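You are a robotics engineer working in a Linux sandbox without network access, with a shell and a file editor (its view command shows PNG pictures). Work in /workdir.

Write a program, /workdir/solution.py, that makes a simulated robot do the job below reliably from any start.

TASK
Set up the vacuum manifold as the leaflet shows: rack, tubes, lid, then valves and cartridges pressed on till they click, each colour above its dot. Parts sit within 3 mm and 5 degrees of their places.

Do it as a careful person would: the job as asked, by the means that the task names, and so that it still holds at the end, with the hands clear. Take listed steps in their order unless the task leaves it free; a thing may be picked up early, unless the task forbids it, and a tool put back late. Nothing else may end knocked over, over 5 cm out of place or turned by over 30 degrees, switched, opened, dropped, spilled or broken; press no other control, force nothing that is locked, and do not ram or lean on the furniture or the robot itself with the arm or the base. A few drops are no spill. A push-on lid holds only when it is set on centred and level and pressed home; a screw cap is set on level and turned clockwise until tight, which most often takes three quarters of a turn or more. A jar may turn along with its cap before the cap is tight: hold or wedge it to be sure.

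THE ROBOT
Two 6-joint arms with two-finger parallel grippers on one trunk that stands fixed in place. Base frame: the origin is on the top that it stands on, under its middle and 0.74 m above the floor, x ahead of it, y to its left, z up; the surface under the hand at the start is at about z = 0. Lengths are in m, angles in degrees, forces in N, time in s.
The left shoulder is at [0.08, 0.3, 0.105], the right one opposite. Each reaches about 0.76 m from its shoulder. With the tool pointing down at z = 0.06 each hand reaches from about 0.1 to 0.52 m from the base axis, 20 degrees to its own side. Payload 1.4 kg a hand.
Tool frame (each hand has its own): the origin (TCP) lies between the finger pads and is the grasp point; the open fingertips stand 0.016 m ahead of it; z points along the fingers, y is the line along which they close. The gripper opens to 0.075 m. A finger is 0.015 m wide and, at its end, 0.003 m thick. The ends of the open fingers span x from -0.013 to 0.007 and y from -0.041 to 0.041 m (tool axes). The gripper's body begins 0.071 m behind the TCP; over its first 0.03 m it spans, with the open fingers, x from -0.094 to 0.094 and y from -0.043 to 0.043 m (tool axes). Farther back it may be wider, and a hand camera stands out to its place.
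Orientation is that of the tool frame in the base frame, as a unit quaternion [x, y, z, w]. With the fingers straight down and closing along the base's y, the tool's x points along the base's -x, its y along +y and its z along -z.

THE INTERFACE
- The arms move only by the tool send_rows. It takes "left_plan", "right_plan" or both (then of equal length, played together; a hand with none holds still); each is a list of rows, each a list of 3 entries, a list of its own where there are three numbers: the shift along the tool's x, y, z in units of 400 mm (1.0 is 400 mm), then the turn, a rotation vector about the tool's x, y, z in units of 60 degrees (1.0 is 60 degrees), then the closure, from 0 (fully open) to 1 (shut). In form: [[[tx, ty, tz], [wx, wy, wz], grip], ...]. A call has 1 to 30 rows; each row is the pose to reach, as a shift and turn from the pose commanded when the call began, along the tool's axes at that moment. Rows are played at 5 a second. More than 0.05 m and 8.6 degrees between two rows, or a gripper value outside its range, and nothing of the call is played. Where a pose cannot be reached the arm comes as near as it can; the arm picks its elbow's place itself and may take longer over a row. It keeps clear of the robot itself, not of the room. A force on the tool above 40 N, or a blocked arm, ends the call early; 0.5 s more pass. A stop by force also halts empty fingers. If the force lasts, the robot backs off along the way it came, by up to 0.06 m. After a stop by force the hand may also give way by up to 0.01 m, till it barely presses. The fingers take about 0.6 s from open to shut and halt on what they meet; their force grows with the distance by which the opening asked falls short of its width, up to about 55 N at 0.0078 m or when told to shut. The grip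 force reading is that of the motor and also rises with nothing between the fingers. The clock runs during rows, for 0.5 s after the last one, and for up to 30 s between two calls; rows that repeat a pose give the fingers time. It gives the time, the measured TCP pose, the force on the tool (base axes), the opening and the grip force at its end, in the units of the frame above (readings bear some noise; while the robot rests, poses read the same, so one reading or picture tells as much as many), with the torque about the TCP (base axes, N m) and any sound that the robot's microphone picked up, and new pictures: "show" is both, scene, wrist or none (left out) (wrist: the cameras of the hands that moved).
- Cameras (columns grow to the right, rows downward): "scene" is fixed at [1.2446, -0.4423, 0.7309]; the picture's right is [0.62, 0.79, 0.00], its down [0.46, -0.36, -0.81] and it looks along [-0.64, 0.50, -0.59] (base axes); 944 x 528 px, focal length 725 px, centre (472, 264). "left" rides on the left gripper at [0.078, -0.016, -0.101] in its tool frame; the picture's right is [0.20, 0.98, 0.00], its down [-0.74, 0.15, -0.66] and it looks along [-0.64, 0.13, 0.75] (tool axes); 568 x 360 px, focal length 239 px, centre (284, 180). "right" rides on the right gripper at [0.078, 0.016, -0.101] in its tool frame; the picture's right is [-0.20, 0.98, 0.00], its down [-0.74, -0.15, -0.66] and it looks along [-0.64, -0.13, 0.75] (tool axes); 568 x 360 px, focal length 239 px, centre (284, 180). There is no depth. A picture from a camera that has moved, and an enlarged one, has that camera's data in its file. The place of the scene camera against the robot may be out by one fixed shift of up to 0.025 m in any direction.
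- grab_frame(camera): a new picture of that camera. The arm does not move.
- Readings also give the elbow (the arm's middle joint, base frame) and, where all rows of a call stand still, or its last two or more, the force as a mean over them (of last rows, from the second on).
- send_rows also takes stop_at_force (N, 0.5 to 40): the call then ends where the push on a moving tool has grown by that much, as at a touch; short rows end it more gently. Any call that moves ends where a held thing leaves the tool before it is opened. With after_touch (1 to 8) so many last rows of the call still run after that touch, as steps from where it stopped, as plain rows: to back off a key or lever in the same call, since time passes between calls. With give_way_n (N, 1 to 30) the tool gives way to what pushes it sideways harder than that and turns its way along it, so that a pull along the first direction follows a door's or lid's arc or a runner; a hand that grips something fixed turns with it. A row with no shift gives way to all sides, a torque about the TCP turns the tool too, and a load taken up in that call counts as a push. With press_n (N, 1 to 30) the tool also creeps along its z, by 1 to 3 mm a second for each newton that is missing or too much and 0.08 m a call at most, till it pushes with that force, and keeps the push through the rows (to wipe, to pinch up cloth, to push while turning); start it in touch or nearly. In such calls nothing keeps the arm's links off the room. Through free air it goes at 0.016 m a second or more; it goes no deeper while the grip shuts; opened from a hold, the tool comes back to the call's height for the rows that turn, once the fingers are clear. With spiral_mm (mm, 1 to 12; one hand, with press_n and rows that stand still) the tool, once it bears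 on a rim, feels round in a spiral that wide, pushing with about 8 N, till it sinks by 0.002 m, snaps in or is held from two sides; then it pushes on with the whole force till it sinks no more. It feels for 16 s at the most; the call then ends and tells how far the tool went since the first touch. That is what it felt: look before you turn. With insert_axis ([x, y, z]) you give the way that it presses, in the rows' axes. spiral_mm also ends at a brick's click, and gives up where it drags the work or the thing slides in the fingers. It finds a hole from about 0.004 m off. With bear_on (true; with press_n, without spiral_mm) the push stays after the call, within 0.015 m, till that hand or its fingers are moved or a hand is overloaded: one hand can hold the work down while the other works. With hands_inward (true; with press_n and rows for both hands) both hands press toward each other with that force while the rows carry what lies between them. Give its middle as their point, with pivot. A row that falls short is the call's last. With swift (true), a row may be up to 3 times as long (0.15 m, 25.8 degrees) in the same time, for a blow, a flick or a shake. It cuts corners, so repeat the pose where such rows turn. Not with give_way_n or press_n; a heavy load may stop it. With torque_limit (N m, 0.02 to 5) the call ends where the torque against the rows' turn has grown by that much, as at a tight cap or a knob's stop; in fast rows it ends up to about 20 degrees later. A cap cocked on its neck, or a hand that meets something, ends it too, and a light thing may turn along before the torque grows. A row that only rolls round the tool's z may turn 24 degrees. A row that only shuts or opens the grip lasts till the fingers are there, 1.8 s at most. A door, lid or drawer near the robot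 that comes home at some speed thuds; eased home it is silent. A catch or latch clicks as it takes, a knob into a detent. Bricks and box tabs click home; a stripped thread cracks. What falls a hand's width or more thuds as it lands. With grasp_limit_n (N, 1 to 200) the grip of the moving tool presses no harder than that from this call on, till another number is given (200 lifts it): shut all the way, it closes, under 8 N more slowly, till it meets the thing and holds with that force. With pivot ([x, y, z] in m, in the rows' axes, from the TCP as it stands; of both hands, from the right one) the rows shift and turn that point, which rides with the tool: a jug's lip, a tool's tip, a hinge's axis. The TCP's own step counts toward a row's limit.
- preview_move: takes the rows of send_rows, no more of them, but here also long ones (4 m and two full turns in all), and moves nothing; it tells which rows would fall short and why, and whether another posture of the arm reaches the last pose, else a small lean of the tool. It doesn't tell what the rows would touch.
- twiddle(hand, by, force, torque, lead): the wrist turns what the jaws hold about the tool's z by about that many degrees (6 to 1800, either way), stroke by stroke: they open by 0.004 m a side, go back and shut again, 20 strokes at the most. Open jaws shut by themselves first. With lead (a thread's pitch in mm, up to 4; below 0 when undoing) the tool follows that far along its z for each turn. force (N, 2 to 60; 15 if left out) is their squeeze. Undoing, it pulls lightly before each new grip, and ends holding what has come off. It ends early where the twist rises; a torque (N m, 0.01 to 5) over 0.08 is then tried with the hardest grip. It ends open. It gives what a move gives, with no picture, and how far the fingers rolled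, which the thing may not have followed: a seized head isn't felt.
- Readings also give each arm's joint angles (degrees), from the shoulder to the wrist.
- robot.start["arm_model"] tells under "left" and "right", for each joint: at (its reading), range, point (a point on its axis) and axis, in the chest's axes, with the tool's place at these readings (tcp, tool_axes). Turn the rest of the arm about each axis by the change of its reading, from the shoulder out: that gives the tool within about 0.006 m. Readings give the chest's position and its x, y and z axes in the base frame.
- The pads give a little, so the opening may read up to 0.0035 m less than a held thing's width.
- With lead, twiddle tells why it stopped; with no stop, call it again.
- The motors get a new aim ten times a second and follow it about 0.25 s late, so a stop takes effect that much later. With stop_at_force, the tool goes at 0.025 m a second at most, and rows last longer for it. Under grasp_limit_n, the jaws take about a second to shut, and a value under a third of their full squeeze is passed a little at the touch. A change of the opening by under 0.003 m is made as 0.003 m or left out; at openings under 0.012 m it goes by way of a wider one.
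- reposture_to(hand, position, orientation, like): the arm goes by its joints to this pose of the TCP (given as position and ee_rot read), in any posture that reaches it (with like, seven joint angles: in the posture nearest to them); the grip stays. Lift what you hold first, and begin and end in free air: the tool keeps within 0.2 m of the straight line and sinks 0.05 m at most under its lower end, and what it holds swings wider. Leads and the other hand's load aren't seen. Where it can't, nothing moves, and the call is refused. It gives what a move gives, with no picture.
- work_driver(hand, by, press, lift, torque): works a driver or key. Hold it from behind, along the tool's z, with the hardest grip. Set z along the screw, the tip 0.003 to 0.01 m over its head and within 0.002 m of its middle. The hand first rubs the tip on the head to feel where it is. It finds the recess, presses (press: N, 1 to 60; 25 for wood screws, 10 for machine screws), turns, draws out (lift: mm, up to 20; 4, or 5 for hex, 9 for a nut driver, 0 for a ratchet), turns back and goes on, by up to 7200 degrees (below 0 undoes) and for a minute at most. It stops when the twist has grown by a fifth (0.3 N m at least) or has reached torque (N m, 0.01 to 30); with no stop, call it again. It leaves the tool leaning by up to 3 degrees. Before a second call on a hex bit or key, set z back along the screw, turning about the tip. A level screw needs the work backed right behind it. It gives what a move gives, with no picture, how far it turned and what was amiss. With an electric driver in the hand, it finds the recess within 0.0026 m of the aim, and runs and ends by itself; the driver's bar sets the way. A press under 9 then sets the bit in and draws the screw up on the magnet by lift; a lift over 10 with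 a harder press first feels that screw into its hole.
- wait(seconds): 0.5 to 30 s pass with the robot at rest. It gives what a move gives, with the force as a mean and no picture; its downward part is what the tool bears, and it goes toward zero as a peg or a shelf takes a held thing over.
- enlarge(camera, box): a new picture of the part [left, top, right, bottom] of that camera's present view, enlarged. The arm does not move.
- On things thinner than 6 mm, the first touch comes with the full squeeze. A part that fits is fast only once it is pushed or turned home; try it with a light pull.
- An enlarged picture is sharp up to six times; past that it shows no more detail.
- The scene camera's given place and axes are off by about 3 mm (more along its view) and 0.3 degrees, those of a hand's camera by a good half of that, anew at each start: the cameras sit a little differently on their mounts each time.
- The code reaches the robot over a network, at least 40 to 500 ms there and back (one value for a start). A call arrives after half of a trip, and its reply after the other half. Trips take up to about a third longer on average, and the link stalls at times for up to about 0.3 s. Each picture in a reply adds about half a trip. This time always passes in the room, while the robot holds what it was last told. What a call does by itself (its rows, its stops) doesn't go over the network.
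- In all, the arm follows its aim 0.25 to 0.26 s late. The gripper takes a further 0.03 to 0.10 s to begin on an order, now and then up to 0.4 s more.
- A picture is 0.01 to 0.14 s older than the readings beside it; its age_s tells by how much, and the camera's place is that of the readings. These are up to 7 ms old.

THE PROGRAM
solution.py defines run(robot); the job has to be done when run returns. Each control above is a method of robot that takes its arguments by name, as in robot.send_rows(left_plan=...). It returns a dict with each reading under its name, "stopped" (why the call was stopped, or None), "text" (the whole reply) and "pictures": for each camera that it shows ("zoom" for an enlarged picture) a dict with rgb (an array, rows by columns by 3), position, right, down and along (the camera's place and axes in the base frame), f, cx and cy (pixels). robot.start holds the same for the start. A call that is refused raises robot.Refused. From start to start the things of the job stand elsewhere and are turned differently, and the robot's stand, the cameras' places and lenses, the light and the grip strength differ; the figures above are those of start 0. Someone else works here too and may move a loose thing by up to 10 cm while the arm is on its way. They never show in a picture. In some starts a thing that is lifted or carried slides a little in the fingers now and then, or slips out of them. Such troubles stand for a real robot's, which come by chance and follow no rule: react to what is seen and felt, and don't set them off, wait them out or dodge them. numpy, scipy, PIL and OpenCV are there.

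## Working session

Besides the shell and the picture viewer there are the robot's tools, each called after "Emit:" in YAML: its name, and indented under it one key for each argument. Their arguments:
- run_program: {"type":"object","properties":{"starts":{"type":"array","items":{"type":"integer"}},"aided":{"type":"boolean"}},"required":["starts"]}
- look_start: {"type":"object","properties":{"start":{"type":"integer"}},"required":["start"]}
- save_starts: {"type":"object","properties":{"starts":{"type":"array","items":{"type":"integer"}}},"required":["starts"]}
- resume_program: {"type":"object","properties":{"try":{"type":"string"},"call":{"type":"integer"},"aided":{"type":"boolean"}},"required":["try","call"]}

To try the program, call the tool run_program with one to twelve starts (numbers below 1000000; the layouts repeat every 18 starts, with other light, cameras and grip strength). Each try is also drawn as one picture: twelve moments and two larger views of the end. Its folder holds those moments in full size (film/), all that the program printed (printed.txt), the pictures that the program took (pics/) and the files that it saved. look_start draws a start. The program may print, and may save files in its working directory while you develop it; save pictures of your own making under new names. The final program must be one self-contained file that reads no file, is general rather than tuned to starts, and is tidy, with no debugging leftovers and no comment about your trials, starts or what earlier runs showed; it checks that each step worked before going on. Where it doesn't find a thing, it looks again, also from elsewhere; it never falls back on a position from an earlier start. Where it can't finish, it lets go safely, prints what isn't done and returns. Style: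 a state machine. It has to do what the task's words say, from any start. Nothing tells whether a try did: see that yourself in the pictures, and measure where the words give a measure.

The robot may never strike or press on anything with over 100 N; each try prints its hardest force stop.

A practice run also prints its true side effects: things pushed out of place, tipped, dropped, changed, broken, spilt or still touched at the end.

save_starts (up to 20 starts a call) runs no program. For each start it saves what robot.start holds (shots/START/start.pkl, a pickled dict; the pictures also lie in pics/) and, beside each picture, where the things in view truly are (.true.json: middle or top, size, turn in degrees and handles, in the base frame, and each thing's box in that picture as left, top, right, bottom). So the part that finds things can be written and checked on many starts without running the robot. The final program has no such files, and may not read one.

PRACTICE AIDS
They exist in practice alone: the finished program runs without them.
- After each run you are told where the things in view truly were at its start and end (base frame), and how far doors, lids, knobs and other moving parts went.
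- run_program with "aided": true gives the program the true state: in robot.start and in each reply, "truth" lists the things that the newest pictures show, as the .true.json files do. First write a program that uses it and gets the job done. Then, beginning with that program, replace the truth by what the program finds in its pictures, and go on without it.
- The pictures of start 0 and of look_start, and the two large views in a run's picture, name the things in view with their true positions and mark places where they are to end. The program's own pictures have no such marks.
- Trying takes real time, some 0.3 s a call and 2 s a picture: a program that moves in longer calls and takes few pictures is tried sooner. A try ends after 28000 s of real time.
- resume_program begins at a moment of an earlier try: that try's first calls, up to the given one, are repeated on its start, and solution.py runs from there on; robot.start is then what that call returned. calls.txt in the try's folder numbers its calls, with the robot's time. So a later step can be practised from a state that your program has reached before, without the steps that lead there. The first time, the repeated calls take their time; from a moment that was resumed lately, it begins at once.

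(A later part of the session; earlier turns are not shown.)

View /workdir/tmp/sheet0.png

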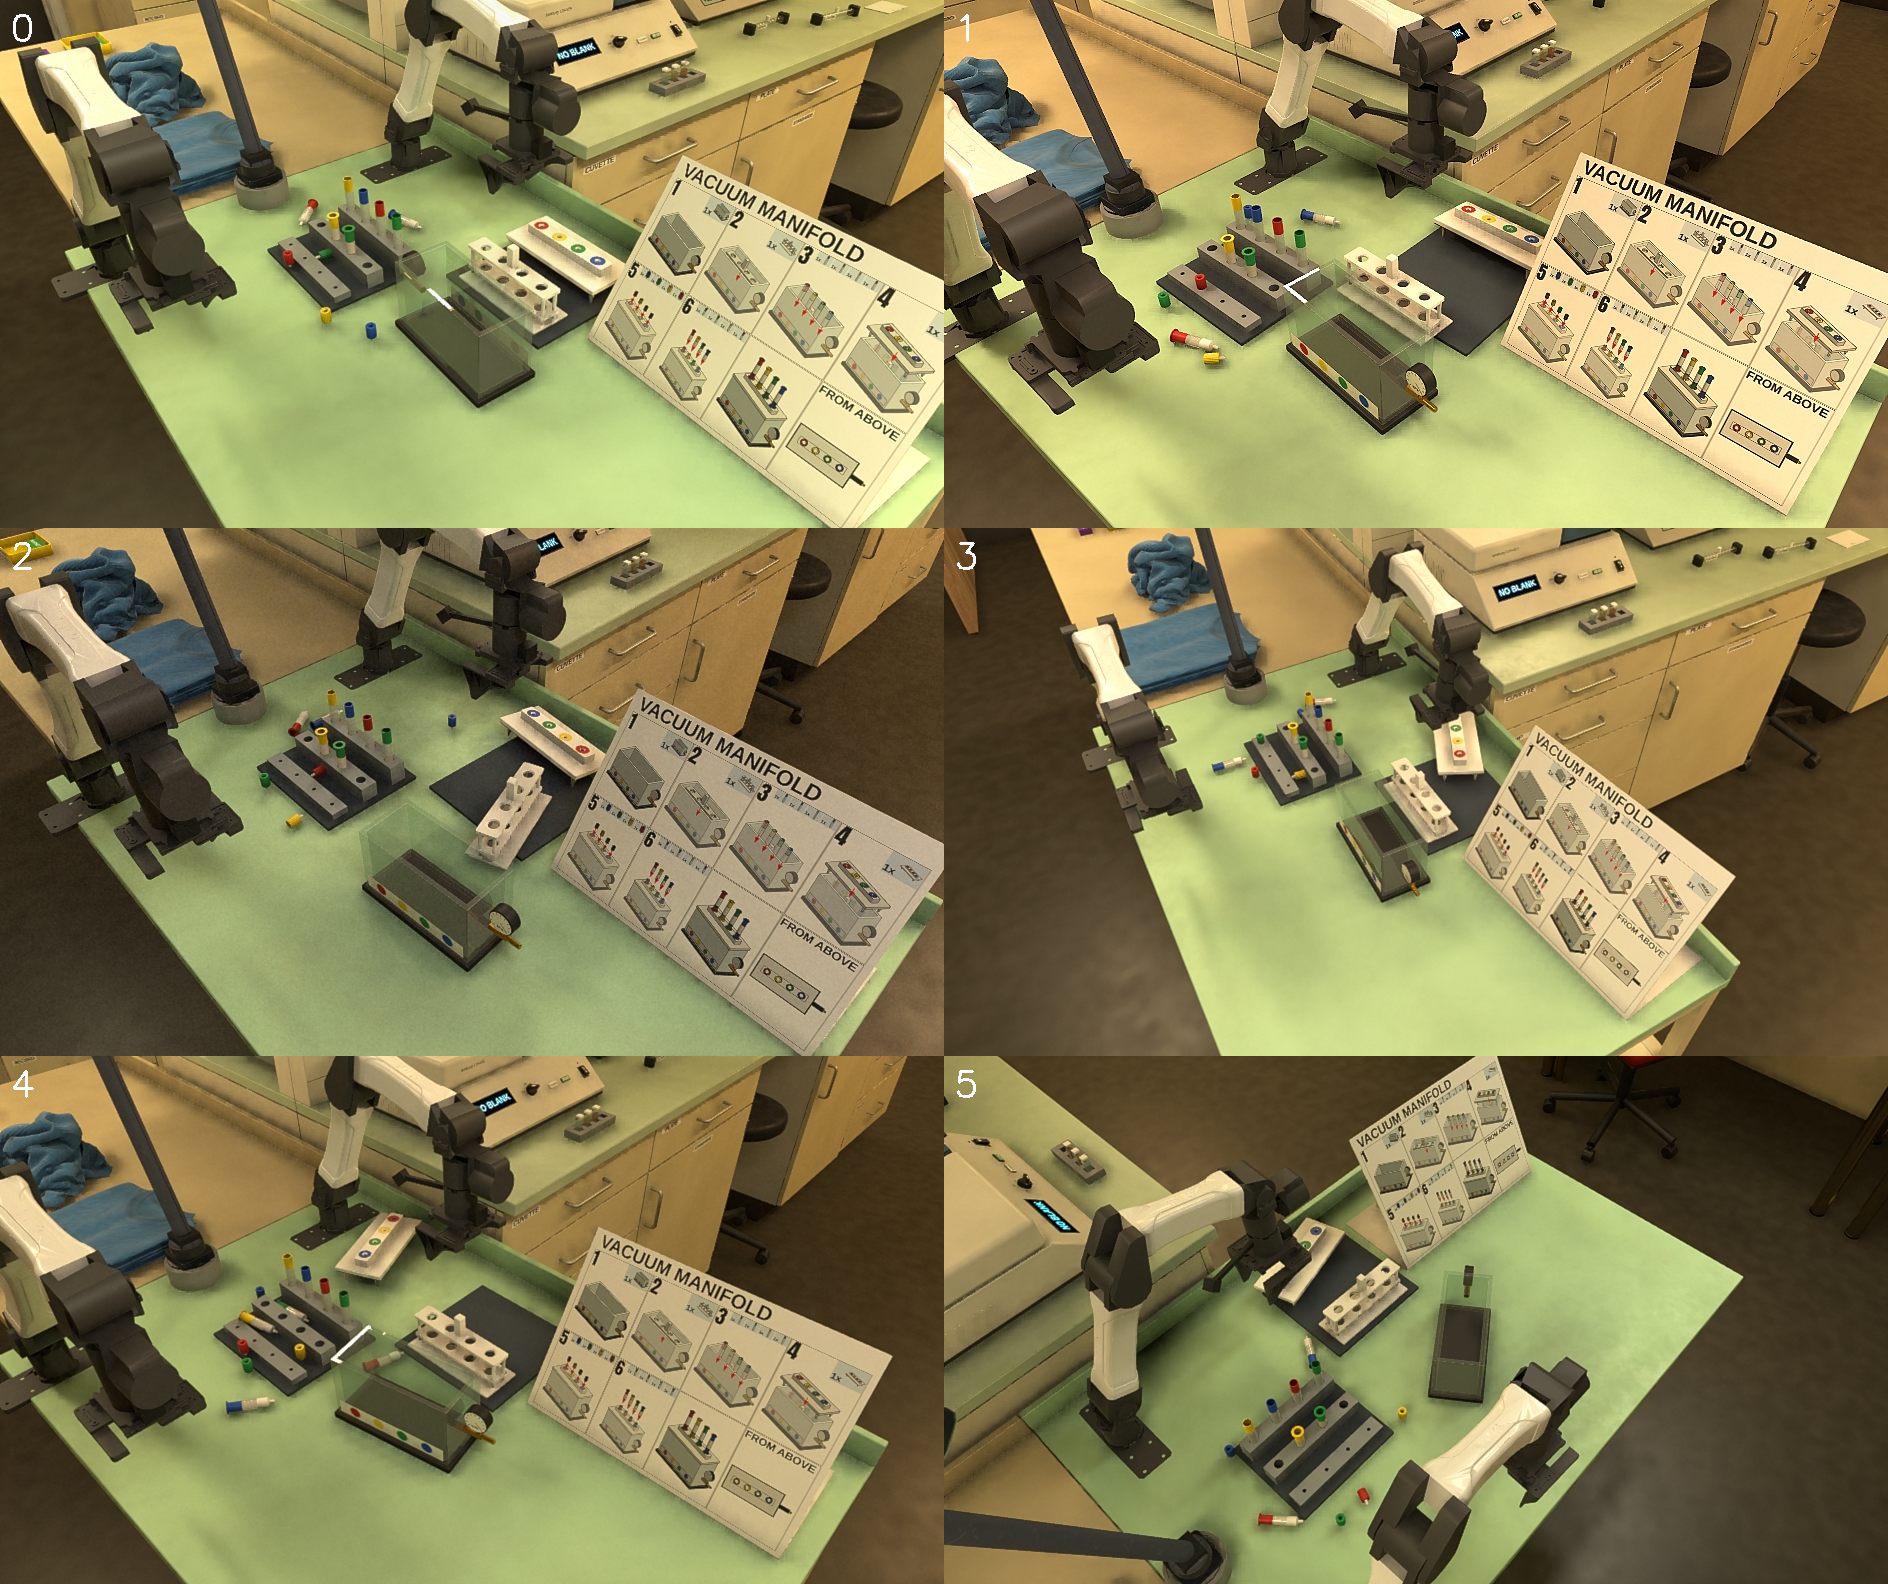

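View /workdir/tmp/sheet1.png

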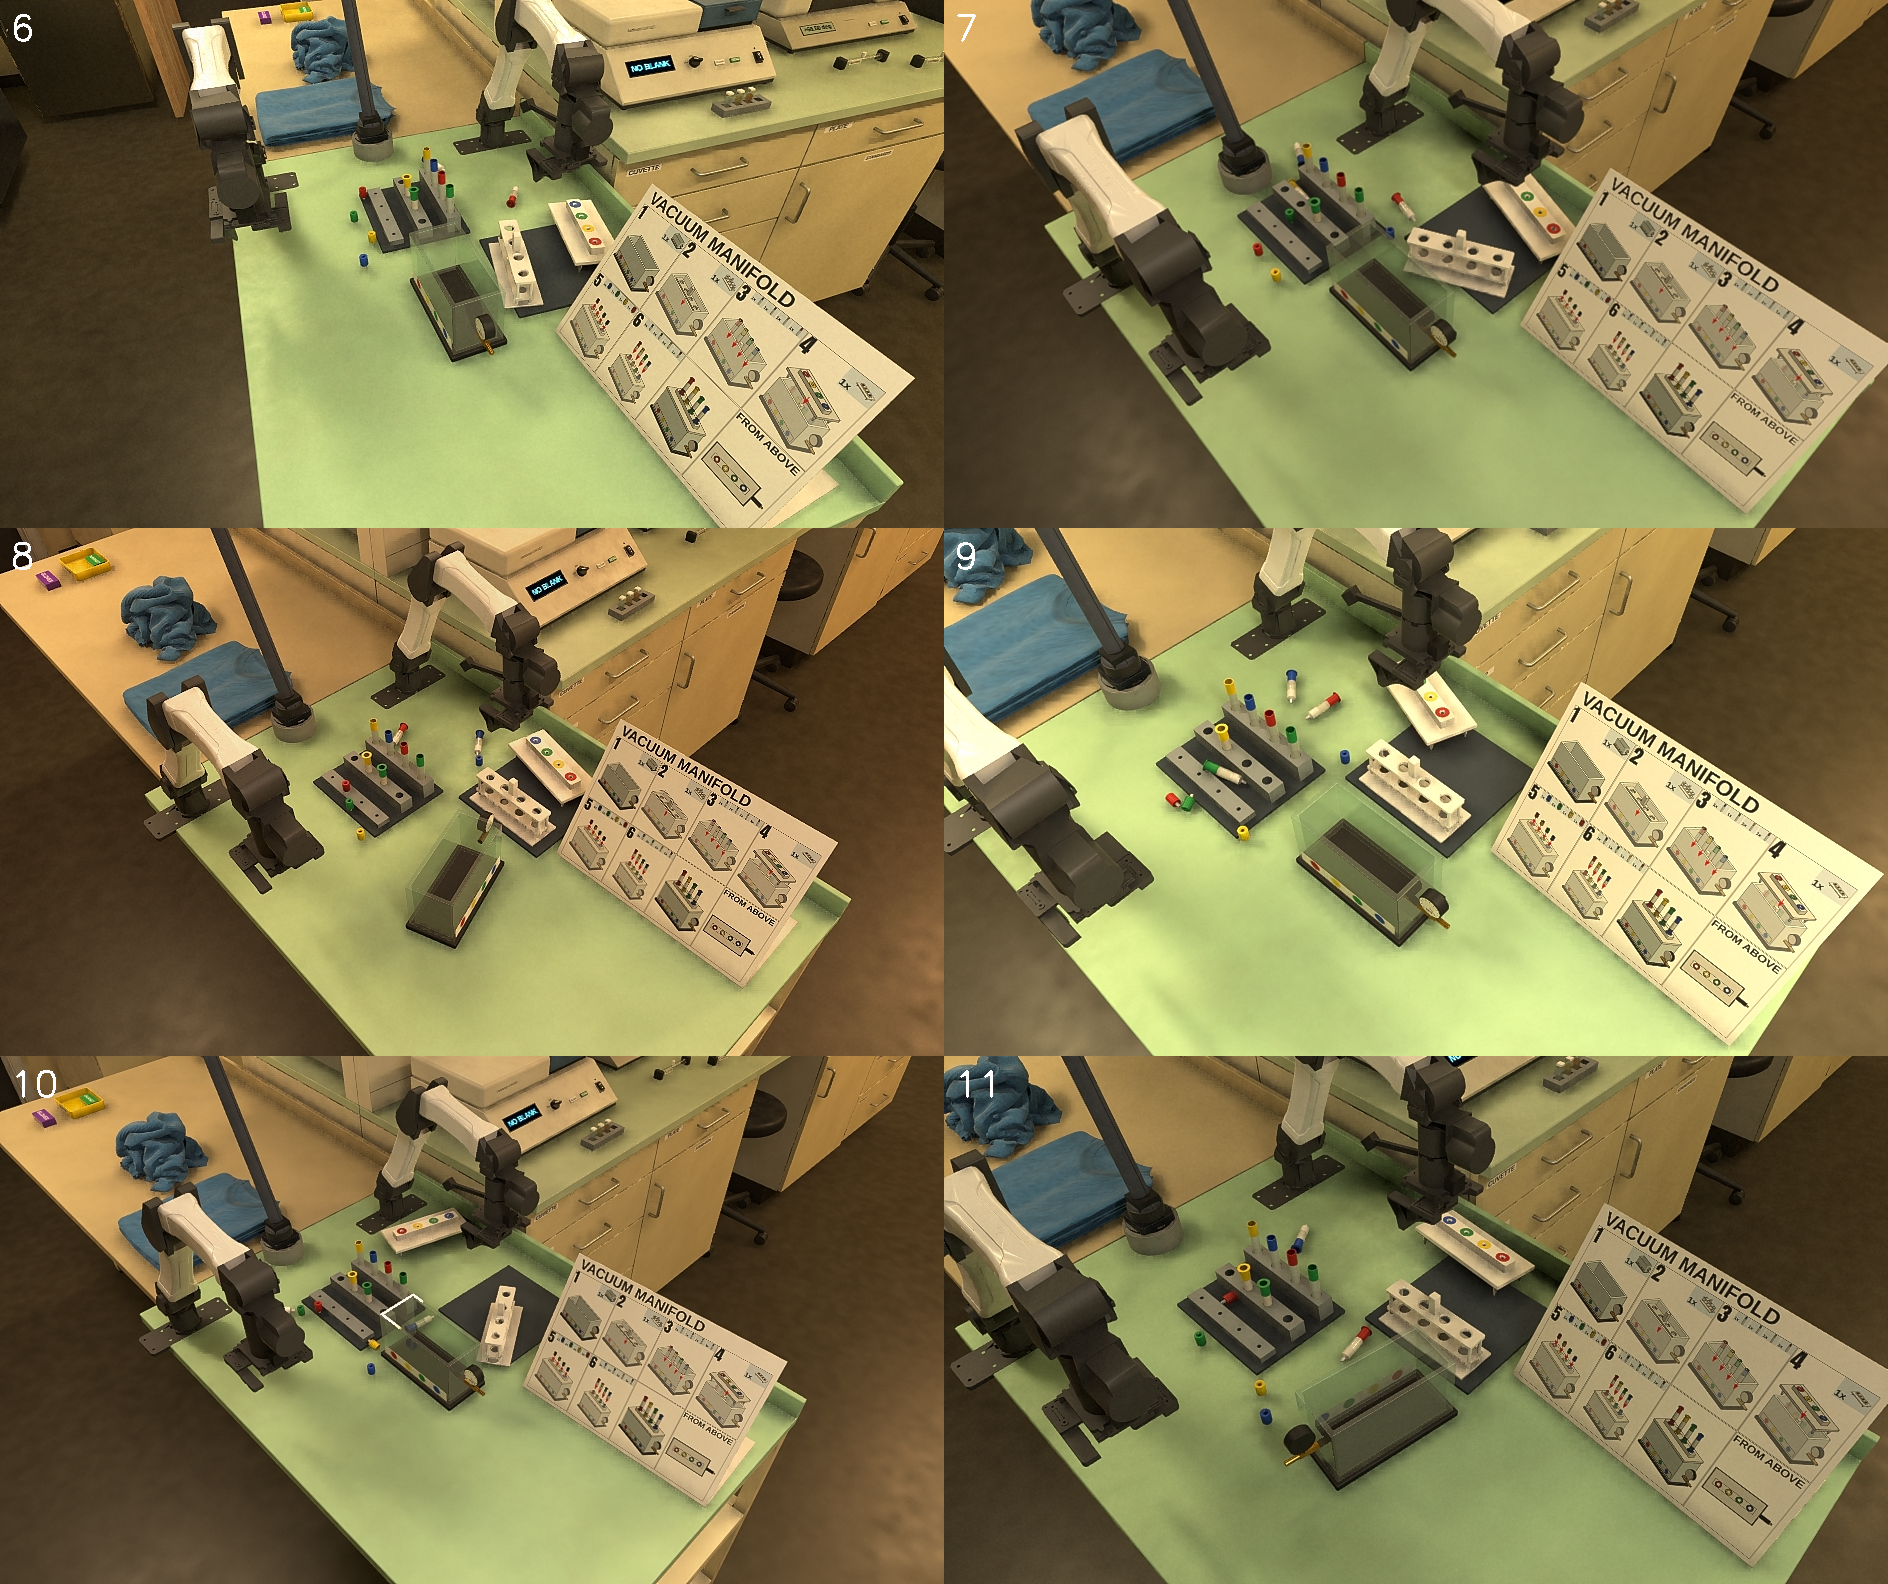

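View /workdir/tmp/sheet2.png

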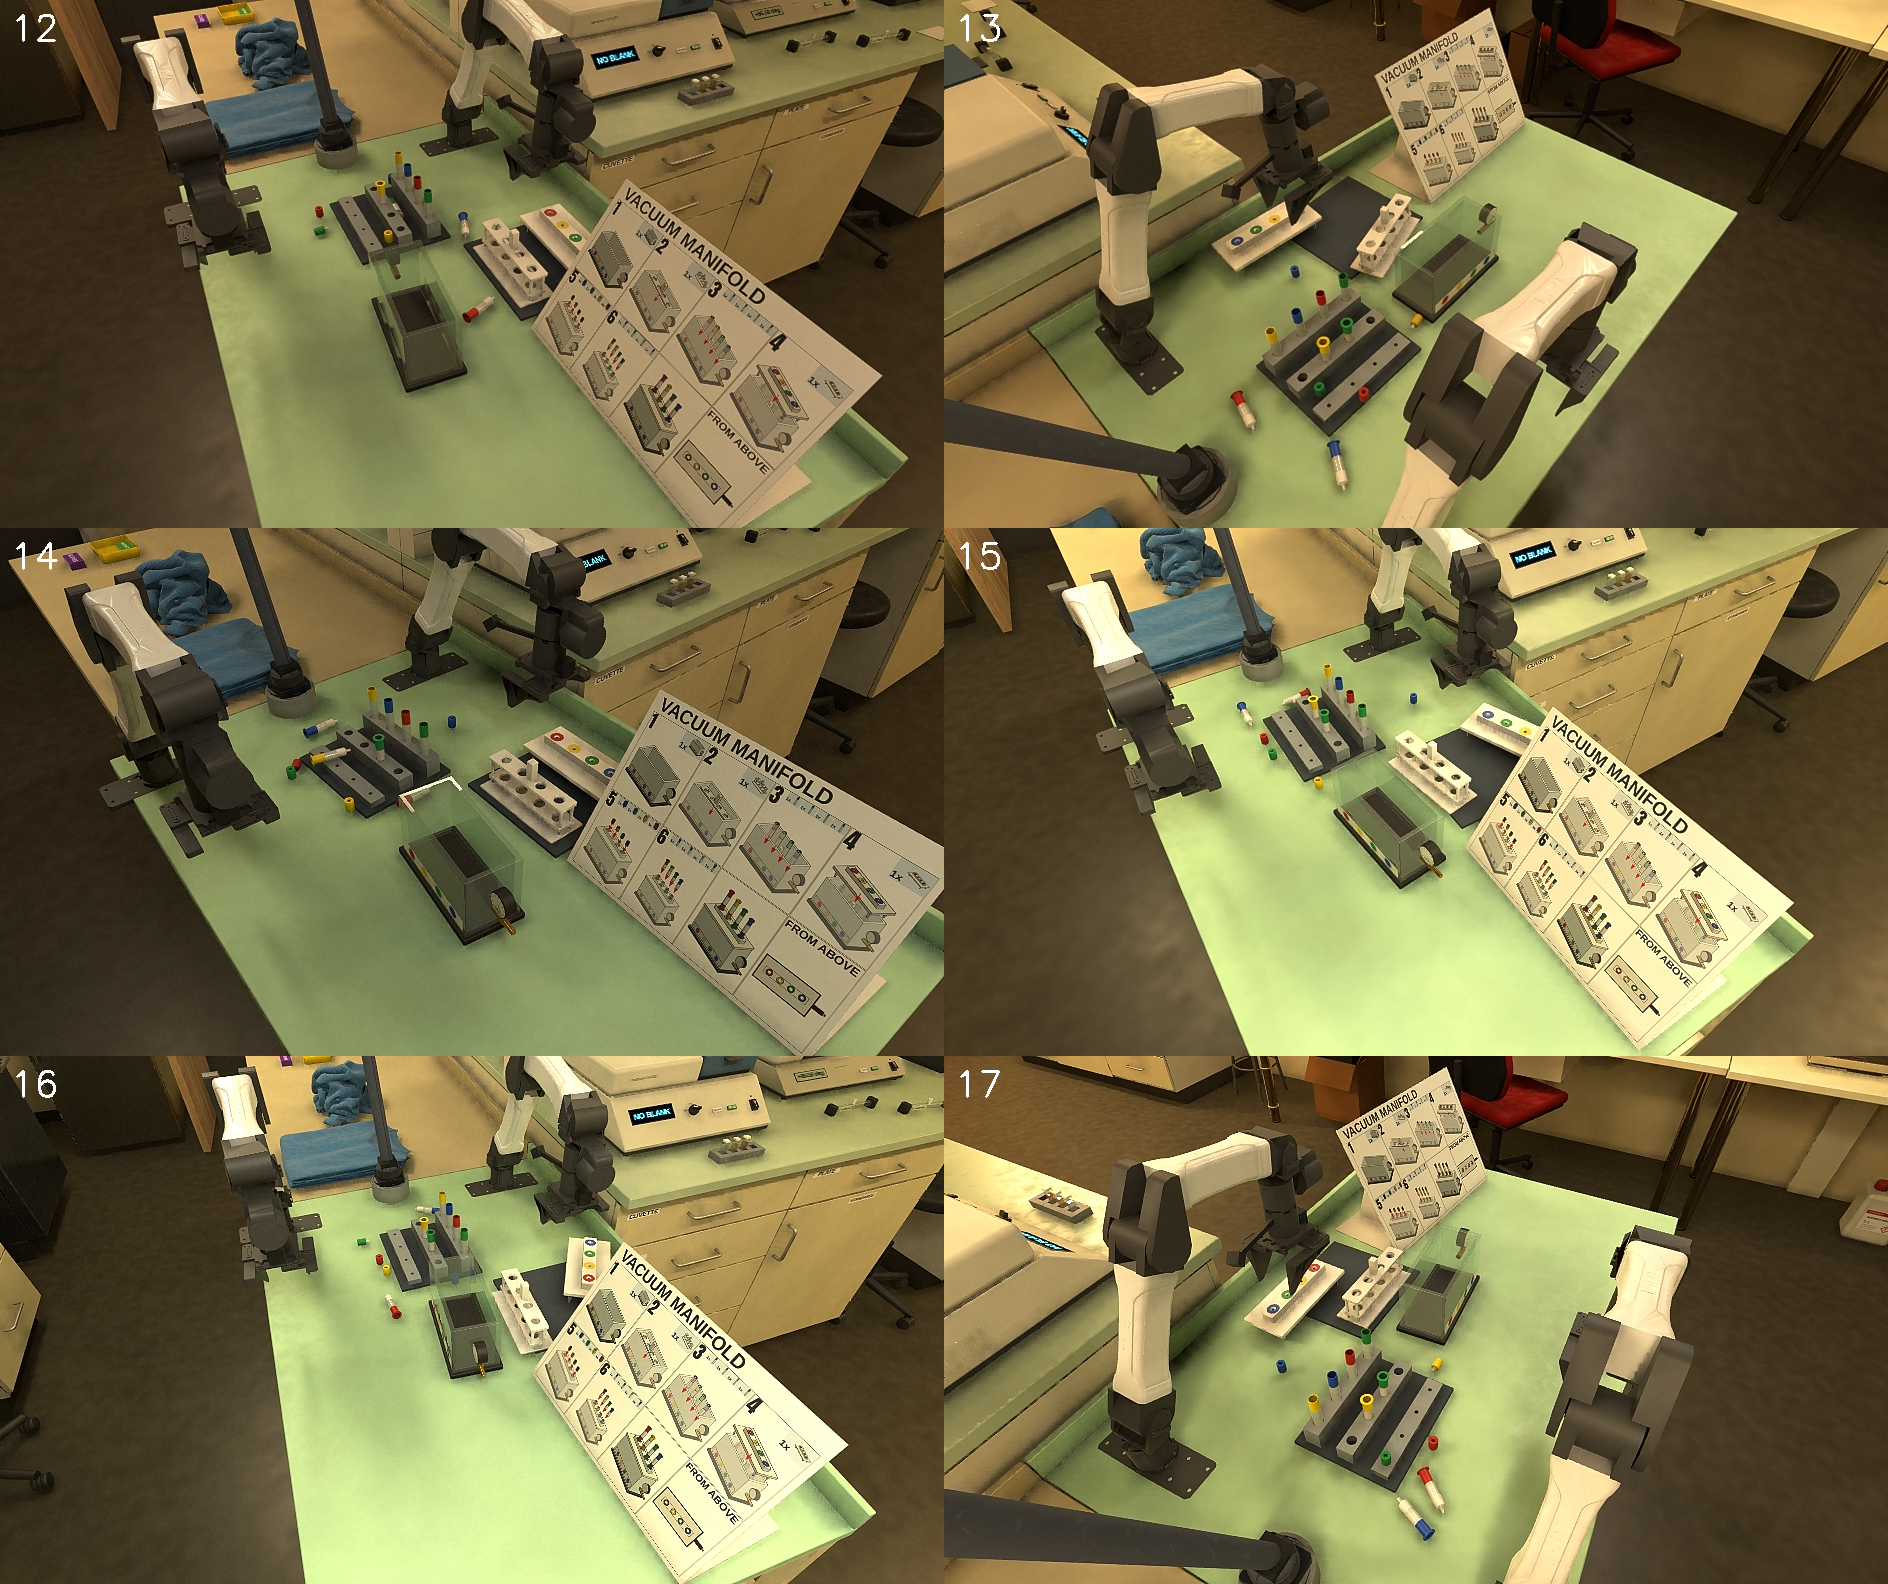

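```bash
cd /workdir && cat > tmp/lay.py <<'E'
import json,sys
short={'manifold tank':'TANK','collection rack':'RACK','manifold lid':'LID','lid board':'BOARD'}
for i in map(int,sys.argv[1:]):
    T={}
    for c in ('scene','left','right'):
        for t in json.load(open(f'shots/{i}/pics/000_{c}.true.json'))['things']: T[t['name']]=t
    out=[]
    for n,t in T.items():
        if 'tube' in n and not n.startswith('red') and t['tilt']==0 and t['centre'][2]==0.058: continue
        s=short.get(n) or (n[0]+n.split()[-1][0].upper())
        out.append(f"{s}({round(t['centre'][0]*1000)},{round(t['centre'][1]*1000)},{round(t['centre'][2]*1000)} y{t['yaw']:.0f}"+(f" t{t['tilt']}" if t['tilt'] else '')+")")
    print(i,len(T),' '.join(out))
E
python3 tmp/lay.py $(seq 6 17)
```

```text
6 16 TANK(629,9,62 y3) RACK(556,145,57 y-13) LID(514,315,31 y168 t3) rT(317,80,58 y0) rV(209,-72,23 y-139) rC(314,250,9 y57 t87) yV(363,-88,15 y-17) yC(265,17,45 y0) gV(280,-108,15 y68) gC(317,18,45 y0) bV(428,-120,15 y-180) bC(126,122,9 y-66 t87) BOARD(553,229,4 y-3)
7 16 TANK(470,0,62 y0) RACK(459,147,57 y29) LID(470,322,35 y164) rT(216,82,58 y0) rV(190,-96,15 y67) rC(285,173,9 y-101 t88) yV(261,-105,15 y137) yC(126,44,17 y-91 t88) gV(167,-8,23 y-168) gC(216,20,45 y0) bV(320,106,15 y-96) bC(21,115,9 y65 t87) BOARD(450,240,4 y0)
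8 16 TANK(613,-28,62 y110) RACK(550,172,57 y0) LID(531,315,35 y167) rT(316,82,58 y0) rV(264,-42,27 y0) rC(197,154,9 y-154 t87) yV(385,-97,15 y118) yC(264,20,45 y0) gV(308,-66,23 y43) gC(316,20,45 y0) bV(395,226,15 y25) bC(346,271,9 y-139 t87) BOARD(550,240,4 y0)
9 16 TANK(628,17,62 y2) RACK(550,172,57 y0) LID(427,331,31 y159 t3) rT(316,82,58 y0) rV(272,-100,8 y89 t90) rC(291,205,9 y178 t87) yV(410,-66,15 y137) yC(264,20,45 y0) gV(291,-85,9 y41 t96) gC(298,-12,22 y-63 t76) bV(412,149,15 y90) bC(213,201,9 y-132 t87) BOARD(550,240,4 y0)
10 16 TANK(570,0,62 y0) RACK(579,174,57 y124) LID(209,289,27 y74) rT(316,82,58 y0) rV(244,-68,23 y68) rC(173,-130,9 y-45 t87) yV(408,-45,9 y99 t98) yC(264,20,45 y0) gV(220,-100,15 y-169) gC(316,20,45 y0) bV(469,-99,15 y45) bC(431,71,9 y177 t88) BOARD(540,243,4 y-1)
11 16 TANK(605,-32,62 y-100) RACK(550,172,57 y0) LID(474,358,31 y175 t7) rT(316,82,58 y0) rV(243,-10,16 y180 t90) rC(470,70,9 y-168 t87) yV(435,-92,15 y172) yC(264,20,45 y0) gV(286,-97,15 y-82) gC(316,20,45 y0) bV(483,-119,15 y-35) bC(203,184,9 y35 t87) BOARD(550,240,4 y0)
12 16 TANK(590,-49,62 y175) RACK(550,172,57 y0) LID(550,295,35 y0) rT(316,82,58 y0) rV(216,-105,15 y-24) rC(609,74,9 y20 t87) yV(369,-7,23 y-45) yC(264,20,45 y0) gV(265,-116,8 y1 t90) gC(280,44,17 y91 t88) bV(168,76,15 y-131) bC(389,152,9 y-111 t87) BOARD(550,240,4 y0)
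13 16 TANK(584,2,62 y2) RACK(543,153,57 y-162) LID(385,338,31 y175 t3) rT(316,82,58 y0) rV(261,-73,23 y-3) rC(116,55,9 y166 t87) yV(433,-29,8 y106 t90) yC(264,20,45 y0) gV(219,-13,23 y43) gC(316,20,45 y0) bV(359,224,15 y-48) bC(158,-122,9 y151 t87) BOARD(536,259,4 y3)
14 16 TANK(632,-30,62 y-8) RACK(550,172,57 y0) LID(550,295,35 y0) rT(304,88,58 y4) rV(193,-89,8 y51 t90) rC(406,33,9 y4 t88) yV(365,-76,15 y175) yC(235,-36,28 y168 t90) gV(224,-114,15 y-51) gC(308,26,45 y4) bV(277,210,15 y84) bC(118,4,9 y4 t87) BOARD(550,240,4 y0)
15 16 TANK(629,2,62 y6) RACK(532,143,57 y-170) LID(542,341,35 y-158) rT(316,82,58 y0) rV(255,-98,15 y-49) rC(154,16,9 y-174 t87) yV(432,-56,15 y-67) yC(264,20,45 y0) gV(308,-101,15 y61) gC(316,20,45 y0) bV(308,240,15 y-117) bC(151,-101,9 y-94 t87) BOARD(550,240,4 y0)
16 16 TANK(590,7,62 y-6) RACK(573,135,57 y176) LID(500,326,31 y149 t3) rT(316,82,58 y0) rV(293,-99,15 y1) rC(439,-108,9 y94 t87) yV(337,-93,15 y135) yC(264,20,45 y0) gV(199,-118,8 y176 t90) gC(316,20,45 y0) bV(416,43,15 y-17) bC(123,66,9 y-35 t88) BOARD(550,240,4 y0)
17 16 TANK(613,44,62 y4) RACK(545,172,57 y-1) LID(446,298,31 y178 t3) rT(316,82,58 y0) rV(276,-93,15 y-87) rC(207,-126,9 y142 t87) yV(431,-25,8 y-91 t90) yC(264,20,45 y0) gV(212,-42,27 y0) gC(316,20,45 y0) bV(292,222,15 y-141) bC(158,-117,9 y-24 t87) BOARD(546,240,4 y-1)
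```

```bash
cd /workdir && cat > solution.py <<'E'
import numpy as np, cv2, time, sys, os, inspect
def run(robot):
    print(sys.version, os.getcwd(), os.cpu_count())
    print([m for m in dir(robot) if not m.startswith('_')])
    print(robot.start.keys())
    print(robot.start.get('truth'))
    for i,b in enumerate([[585,170,785,330],[740,220,944,380],[585,270,785,430],[700,350,900,510],[260,170,417,258],[270,230,427,318],[300,280,400,350],[440,205,630,345],[380,230,560,410],[490,205,630,305],[455,230,575,340]]):
        t=time.time()
        r=robot.enlarge(camera='scene',box=b)
        print(time.time()-t, r['text'][:300], {k:(v if k!='rgb' else v.shape) for k,v in r['pictures']['zoom'].items()})
    r=robot.enlarge(camera='left',box=[200,140,340,290])
    print(r.keys(), r['text'][:300], {k:(v if k!='rgb' else v.shape) for k,v in r['pictures']['zoom'].items()})
    r=robot.send_rows(left_plan=[[[0,0,-0.1],[0,0,0],1]], show='wrist')
    print(r['text'])
    print({k:v for k,v in r.items() if k not in('pictures','text')})
E
```

```text
(no output)
```

Emit:
run_program:
  starts: [0]
  aided: true

```text
start 0: the program ran to its end; ended at 6 s after 13 calls; force stops 0; side effects: none; picture: runs/002_start0/film.png
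truly, at the start (base frame, m): manifold tank middle [0.572, 0.038, 0.062], turned 178.0 degrees; collection rack middle [0.55, 0.172, 0.057], turned 0.0 degrees; manifold lid middle [0.55, 0.295, 0.035], turned 0.0 degrees; red collection tube middle [0.315, 0.079, 0.058], turned 0.0 degrees; yellow collection tube middle [0.211, 0.079, 0.058], turned 0.0 degrees; green collection tube middle [0.367, 0.079, 0.058], turned 0.0 degrees; blue collection tube middle [0.263, 0.079, 0.058], turned 0.0 degrees; red flow valve middle [0.254, -0.07, 0.023], turned 129.0 degrees; red extraction cartridge middle [0.121, 0.032, 0.009], turned -137.0 degrees; yellow flow valve middle [0.419, -0.091, 0.015], turned -178.0 degrees; yellow extraction cartridge middle [0.263, 0.017, 0.045], turned 0.0 degrees; green flow valve middle [0.27, -0.014, 0.016], turned -1.0 degrees; green extraction cartridge middle [0.315, 0.017, 0.045], turned 0.0 degrees; blue flow valve middle [0.492, -0.055, 0.015], turned 156.0 degrees; blue extraction cartridge middle [0.259, 0.165, 0.009], turned -76.0 degrees; lid board middle [0.55, 0.24, 0.004], turned 0.0 degrees
truly, at the end (base frame, m): manifold tank middle [0.572, 0.038, 0.062], turned 178.0 degrees; collection rack middle [0.55, 0.172, 0.057], turned 0.0 degrees; manifold lid middle [0.55, 0.295, 0.035], turned 0.0 degrees; red collection tube middle [0.315, 0.079, 0.058], turned 0.0 degrees; yellow collection tube middle [0.211, 0.079, 0.058], turned 0.0 degrees; green collection tube middle [0.367, 0.079, 0.058], turned 0.0 degrees; blue collection tube middle [0.263, 0.079, 0.058], turned 0.0 degrees; red flow valve middle [0.254, -0.07, 0.023], turned 129.0 degrees; red extraction cartridge middle [0.121, 0.032, 0.009], turned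 -137.0 degrees; yellow flow valve middle [0.419, -0.091, 0.015], turned -178.0 degrees; yellow extraction cartridge middle [0.263, 0.017, 0.045], turned 0.0 degrees; green flow valve middle [0.27, -0.014, 0.016], turned -1.0 degrees; green extraction cartridge middle [0.315, 0.017, 0.045], turned 0.0 degrees; blue flow valve middle [0.492, -0.055, 0.015], turned 156.0 degrees; blue extraction cartridge middle [0.259, 0.165, 0.009], turned -76.0 degrees; lid board middle [0.55, 0.24, 0.004], turned 0.0 degrees
': [-0.0001, -0.0001, 0.1049], 'chest axes': [[1.0, 0.0, 0.0], [0.0, 1.0, 0.0], [0.0, 0.0, 1.0]], 'truth': [{'name': 'manifold tank', 'centre': [0.572, 0.038, 0.062], 'size': [0.262, 0.104, 0.124], 'yaw': 178.0, 'tilt': 0, 'foot_top_z': [0.0, 0.124]}, {'name': 'collection rack', 'centre': [0.55, 0.172, 0.057], 'size': [0.185, 0.073, 0.098], 'yaw': 0.0, 'tilt': 0, 'foot_top_z': [0.008, 0.106]}, {'name': 'manifold lid', 'centre': [0.55, 0.295, 0.035], 'size': [0.208, 0.096, 0.053], 'yaw': 0.0, 'tilt': 0, 'foot_top_z': [0.008, 0.061]}, {'name': 'red collection tube', 'centre': [0.315, 0.079, 0.058], 'size': [0.016, 0.016, 0.1], 'yaw': 0.0, 'tilt': 0, 'foot_top_z': [0.008, 0.108]}, {'name': 'yellow collection tube', 'centre': [0.211, 0.079, 0.058], 'size': [0.016, 0.016, 0.1], 'yaw': 0.0, 'tilt': 0, 'foot_top_z': [0.008, 0.108]}, {'name': 'green collection tube', 'centre': [0.367, 0.079, 0.058], 'size': [0.016, 0.016, 0.1], 'yaw': 0.0, 'tilt': 0, 'foot_top_z': [0.008, 0.108]}, {'name': 'blue collection tube', 'centre': [0.263, 0.079, 0.058], 'size': [0.016, 0.016, 0.1], 'yaw': 0.0, 'tilt': 0, 'foot_top_z': [0.008, 0.108]}, {'name': 'red flow valve', 'centre': [0.254, -0.07, 0.023], 'size': [0.016, 0.016, 0.029], 'yaw': 129.0, 'tilt': 0, 'foot_top_z': [0.008, 0.037]}, {'name':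 'red extraction cartridge', 'centre': [0.121, 0.032, 0.009], 'size': [0.021, 0.021, 0.074], 'yaw': -137.0, 'tilt': 87, 'foot_top_z': [-0.003, 0.021]}, {'name': 'yellow flow valve', 'centre': [0.419, -0.091, 0.015], 'size': [0.016, 0.016, 0.029], 'yaw': -178.0, 'tilt': 0, 'foot_top_z': [0.0, 0.029]}, {'name': 'yellow extraction cartridge', 'centre': [0.263, 0.017, 0.045], 'size': [0.021, 0.021, 0.074], 'yaw': 0.0, 'tilt': 0, 'foot_top_z': [0.008, 0.082]}, {'name': 'green flow valve', 'centre': [0.27, -0.014, 0.016], 'size': [0.016, 0.016, 0.029], 'yaw': -1.0, 'tilt': 90, 'foot_top_z': [0.005, 0.027]}, {'name': 'green extraction cartridge', 'centre': [0.315, 0.017, 0.045], 'size': [0.021, 0.021, 0.074], 'yaw': 0.0, 'tilt': 0, 'foot_top_z': [0.008, 0.082]}, {'name': 'blue flow valve', 'centre': [0.492, -0.055, 0.015], 'size': [0.016, 0.016, 0.029], 'yaw': 156.0, 'tilt': 0, 'foot_top_z': [0.0, 0.029]}, {'name': 'blue extraction cartridge', 'centre': [0.259, 0.165, 0.009], 'size': [0.021, 0.021, 0.074], 'yaw': -76.0, 'tilt': 87, 'foot_top_z': [-0.003, 0.021]}, {'name': 'lid board', 'centre': [0.55, 0.24, 0.004], 'size': [0.23, 0.23, 0.008], 'yaw': 0.0, 'tilt': 0, 'foot_top_z': [0.0, 0.008]}]}
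```

```bash
cd /workdir && ls -R runs | head -70; cut -c1-420 runs/002_start0/printed.txt | grep -v "^\[{" | head -60; cat runs/002_start0/calls.txt | cut -c1-200
```

```text
runs:
002_start0

runs/002_start0:
calls.txt
film
film.png
pics
printed.txt
solution.py

runs/002_start0/film:
00_0s.png
01_0s.png
02_0s.png
03_6s.png
04_6s.png
05_6s.png
06_6s.png
07_6s.png
08_6s.png
09_6s.png
10_6s.png
11_6s.png

runs/002_start0/pics:
000_left.json
000_left.png
000_right.json
000_right.png
000_scene.json
000_scene.png
001_zoom.json
001_zoom.png
002_zoom.json
002_zoom.png
003_zoom.json
003_zoom.png
004_zoom.json
004_zoom.png
005_zoom.json
005_zoom.png
006_zoom.json
006_zoom.png
007_zoom.json
007_zoom.png
008_zoom.json
008_zoom.png
009_zoom.json
009_zoom.png
010_zoom.json
010_zoom.png
011_zoom.json
011_zoom.png
012_zoom.json
012_zoom.png
013_left.json
013_left.png
3.13.15 (main, Aug  5 2026, 12:25:43) [GCC 15.3.0] /workdir/runs/002_start0 2
['Refused', 'start']
dict_keys(['stopped', 'text', 'time_s', 'left_position', 'left_ee_rot', 'left_wrist_force', 'left_wrist_torque', 'left_gripper_width', 'left_grip_force', 'left_joint angles', 'left_elbow', 'right_position', 'right_ee_rot', 'right_wrist_force', 'right_wrist_torque', 'right_gripper_width', 'right_grip_force', 'right_joint angles', 'right_elbow', 'chest position', 'chest axes', 'truth', 'pictures', 'arm_model'])
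1.7685775756835938 3.30 times; it has an f, cx and cy of its own {'position': array([ 1.2446, -0.4423,  0.7309]), 'right': array([0.617 , 0.7869, 0.    ]), 'down': array([ 0.4625, -0.3627, -0.809 ]), 'along': array([-0.6367,  0.4992, -0.5877]), 'f': 2393.6, 'cx': -230.9, 'cy': 310.2, 'age_s': 0.103, 'rgb': (528, 944, 3)}
1.5310757160186768 3.30 times; it has an f, cx and cy of its own {'position': array([ 1.2446, -0.4423,  0.7309]), 'right': array([0.617 , 0.7869, 0.    ]), 'down': array([ 0.4625, -0.3627, -0.809 ]), 'along': array([-0.6367,  0.4992, -0.5877]), 'f': 2393.6, 'cx': -613.6, 'cy': 145.2, 'age_s': 0.102, 'rgb': (528, 944, 3)}
1.476109266281128 3.30 times; it has an f, cx and cy of its own {'position': array([ 1.2446, -0.4423,  0.7309]), 'right': array([0.617 , 0.7869, 0.    ]), 'down': array([ 0.4625, -0.3627, -0.809 ]), 'along': array([-0.6367,  0.4992, -0.5877]), 'f': 2393.6, 'cx': -230.9, 'cy': -19.8, 'age_s': 0.091, 'rgb': (528, 944, 3)}
1.452773094177246 3.30 times; it has an f, cx and cy of its own {'position': array([ 1.2446, -0.4423,  0.7309]), 'right': array([0.617 , 0.7869, 0.    ]), 'down': array([ 0.4625, -0.3627, -0.809 ]), 'along': array([-0.6367,  0.4992, -0.5877]), 'f': 2393.6, 'cx': -610.4, 'cy': -283.8, 'age_s': 0.08, 'rgb': (528, 944, 3)}
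1.8636705875396729 6.00 times; it has an f, cx and cy of its own {'position': array([ 1.2446, -0.4423,  0.7309]), 'right': array([0.617 , 0.7869, 0.    ]), 'down': array([ 0.4625, -0.3627, -0.809 ]), 'along': array([-0.6367,  0.4992, -0.5877]), 'f': 4352.0, 'cx': 1273.0, 'cy': 564.0, 'age_s': 0.069, 'rgb': (528, 944, 3)}
1.8157439231872559 6.00 times; it has an f, cx and cy of its own {'position': array([ 1.2446, -0.4423,  0.7309]), 'right': array([0.617 , 0.7869, 0.    ]), 'down': array([ 0.4625, -0.3627, -0.809 ]), 'along': array([-0.6367,  0.4992, -0.5877]), 'f': 4352.0, 'cx': 1213.0, 'cy': 204.0, 'age_s': 0.058, 'rgb': (528, 944, 3)}
1.7809531688690186 7.54 times; it has an f, cx and cy of its own {'position': array([ 1.2446, -0.4423,  0.7309]), 'right': array([0.617 , 0.7869, 0.    ]), 'down': array([ 0.4625, -0.3627, -0.809 ]), 'along': array([-0.6367,  0.4992, -0.5877]), 'f': 5471.1, 'cx': 1392.2, 'cy': -120.7, 'age_s': 0.056, 'rgb': (528, 944, 3)}
1.8096694946289062 3.77 times; it has an f, cx and cy of its own {'position': array([ 1.2446, -0.4423,  0.7309]), 'right': array([0.617 , 0.7869, 0.    ]), 'down': array([ 0.4625, -0.3627, -0.809 ]), 'along': array([-0.6367,  0.4992, -0.5877]), 'f': 2735.5, 'cx': 234.4, 'cy': 222.5, 'age_s': 0.055, 'rgb': (528, 944, 3)}
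1.8983559608459473 2.93 times; it has an f, cx and cy of its own {'position': array([ 1.2446, -0.4423,  0.7309]), 'right': array([0.617 , 0.7869, 0.    ]), 'down': array([ 0.4625, -0.3627, -0.809 ]), 'along': array([-0.6367,  0.4992, -0.5877]), 'f': 2127.6, 'cx': 477.9, 'cy': 99.7, 'age_s': 0.054, 'rgb': (528, 944, 3)}
1.6728367805480957 5.28 times; it has an f, cx and cy of its own {'position': array([ 1.2446, -0.4423,  0.7309]), 'right': array([0.617 , 0.7869, 0.    ]), 'down': array([ 0.4625, -0.3627, -0.809 ]), 'along': array([-0.6367,  0.4992, -0.5877]), 'f': 3829.8, 'cx': 7.4, 'cy': 311.5, 'age_s': 0.053, 'rgb': (528, 944, 3)}
1.8624920845031738 4.80 times; it has an f, cx and cy of its own {'position': array([ 1.2446, -0.4423,  0.7309]), 'right': array([0.617 , 0.7869, 0.    ]), 'down': array([ 0.4625, -0.3627, -0.809 ]), 'along': array([-0.6367,  0.4992, -0.5877]), 'f': 3481.6, 'cx': 265.6, 'cy': 163.2, 'age_s': 0.052, 'rgb': (528, 944, 3)}
dict_keys(['stopped', 'text', '2.40 times; it has an f, cx and cy of its own', 'truth', 'pictures']) 2.40 times; it has an f, cx and cy of its own {'position': array([0.3208, 0.2784, 0.217 ]), 'right': array([-0.2026,  0.9792, -0.0087]), 'down': array([0.747 , 0.1603, 0.6452]), 'along': array([ 0.6331,  0.1242, -0.764 ]), 'f': 572.7, 'cx': 317.6, 'cy': 96.0, 'age_s': 0.042, 'rgb': (360, 568, 3)}
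time_s: 5.6
left_position: [0.4017, 0.2943, 0.1511]
left_ee_rot: [-0.001, 1.0, -0.005, 0.011]
left_wrist_force: [-3.4, -0.9, -0.9]
left_wrist_torque: [-0.01, -0.05, 0.01]
left_gripper_width: 0.0
left_grip_force: 37.5
left_joint angles: [0.5, 25.3, 0.0, 67.4, 86.0, 89.4, 0.7]
left_elbow: [0.1929, 0.2988, 0.344]
left hand out of reach, approached as far as the arm can: row 1 (row 1: joint 4 at its end (1 is at the shoulder); short by 0.005 m and 0.0 degrees)
right_position: [0.3979, -0.2945, 0.122]
right_ee_rot: [0.002, 1.0, 0.005, -0.011]
right_wrist_force: [0.1, 0.6, 0.8]
right_wrist_torque: [0.02, 0.0, 0.0]
right_gripper_width: 0.075
right_grip_force: 0.2
right_joint angles: [0.6, 26.0, 0.0, 73.5, 81.8, 89.4, 0.8]
right_elbow: [0.1961, -0.299, 0.3419]
left joints allow a turn about the tool's z of: [120.0, -120.0]
chest position: [-0.0001, -0.0001, 0.1049]
chest axes: [[1.0, 0.0, 0.0], [0.0, 1.0, 0.0], [0.0, 0.0, 1.0]]
{'stopped': None, 'time_s': 5.6, 'left_position': [0.4017, 0.2943, 0.1511], 'left_ee_rot': [-0.001, 1.0, -0.005, 0.011], 'left_wrist_force': [-3.4, -0.9, -0.9], 'left_wrist_torque': [-0.01, -0.05, 0.01], 'left_gripper_width': 0.0, 'left_grip_force': 37.5, 'left_joint angles': [0.5, 25.3, 0.0, 67.4, 86.0, 89.4, 0.7], 'left_elbow': [0.1929, 0.2988, 0.344], 'left hand out of reach, approached as far as the arm can': 'ro
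1 0.1 s enlarge
2 0.6 s enlarge
3 0.9 s enlarge
4 1.3 s enlarge
5 1.7 s enlarge
6 2.1 s enlarge
7 2.5 s enlarge
8 2.9 s enlarge
9 3.3 s enlarge
10 3.7 s enlarge
11 4.1 s enlarge
12 4.5 s enlarge
13 5.6 s send_rows
```

```bash
cd /workdir && cat > tmp/mont.py <<'E'
import cv2, numpy as np, sys
def mont(files,out,cols=2,scale=1.0,label=True):
    ims=[]
    for f in files:
        im=cv2.imread(f) if isinstance(f,str) else f
        if scale!=1: im=cv2.resize(im,None,fx=scale,fy=scale,interpolation=cv2.INTER_AREA if scale<1 else cv2.INTER_CUBIC)
        if label and isinstance(f,str): cv2.putText(im,f.split('/')[-1][:-4],(3,14),0,0.5,(255,0,255),1)
        ims.append(im)
    h=max(i.shape[0] for i in ims); w=max(i.shape[1] for i in ims)
    rows=(len(ims)+cols-1)//cols
    o=np.zeros((rows*h,cols*w,3),np.uint8)
    for k,i in enumerate(ims): o[k//cols*h:k//cols*h+i.shape[0],k%cols*w:k%cols*w+i.shape[1]]=i
    cv2.imwrite(out,o)
if __name__=='__main__':
    mont(sys.argv[3:],'/workdir/tmp/m.png',int(sys.argv[1]),float(sys.argv[2]))
E
python3 tmp/mont.py 2 1 runs/002_start0/pics/00[1-4]_zoom.png; cp tmp/m.png tmp/m1.png;  python3 tmp/mont.py 2 1 runs/002_start0/pics/00[5679]_zoom.png runs/002_start0/pics/01[01]_zoom.png
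```

```text
(no output)
```

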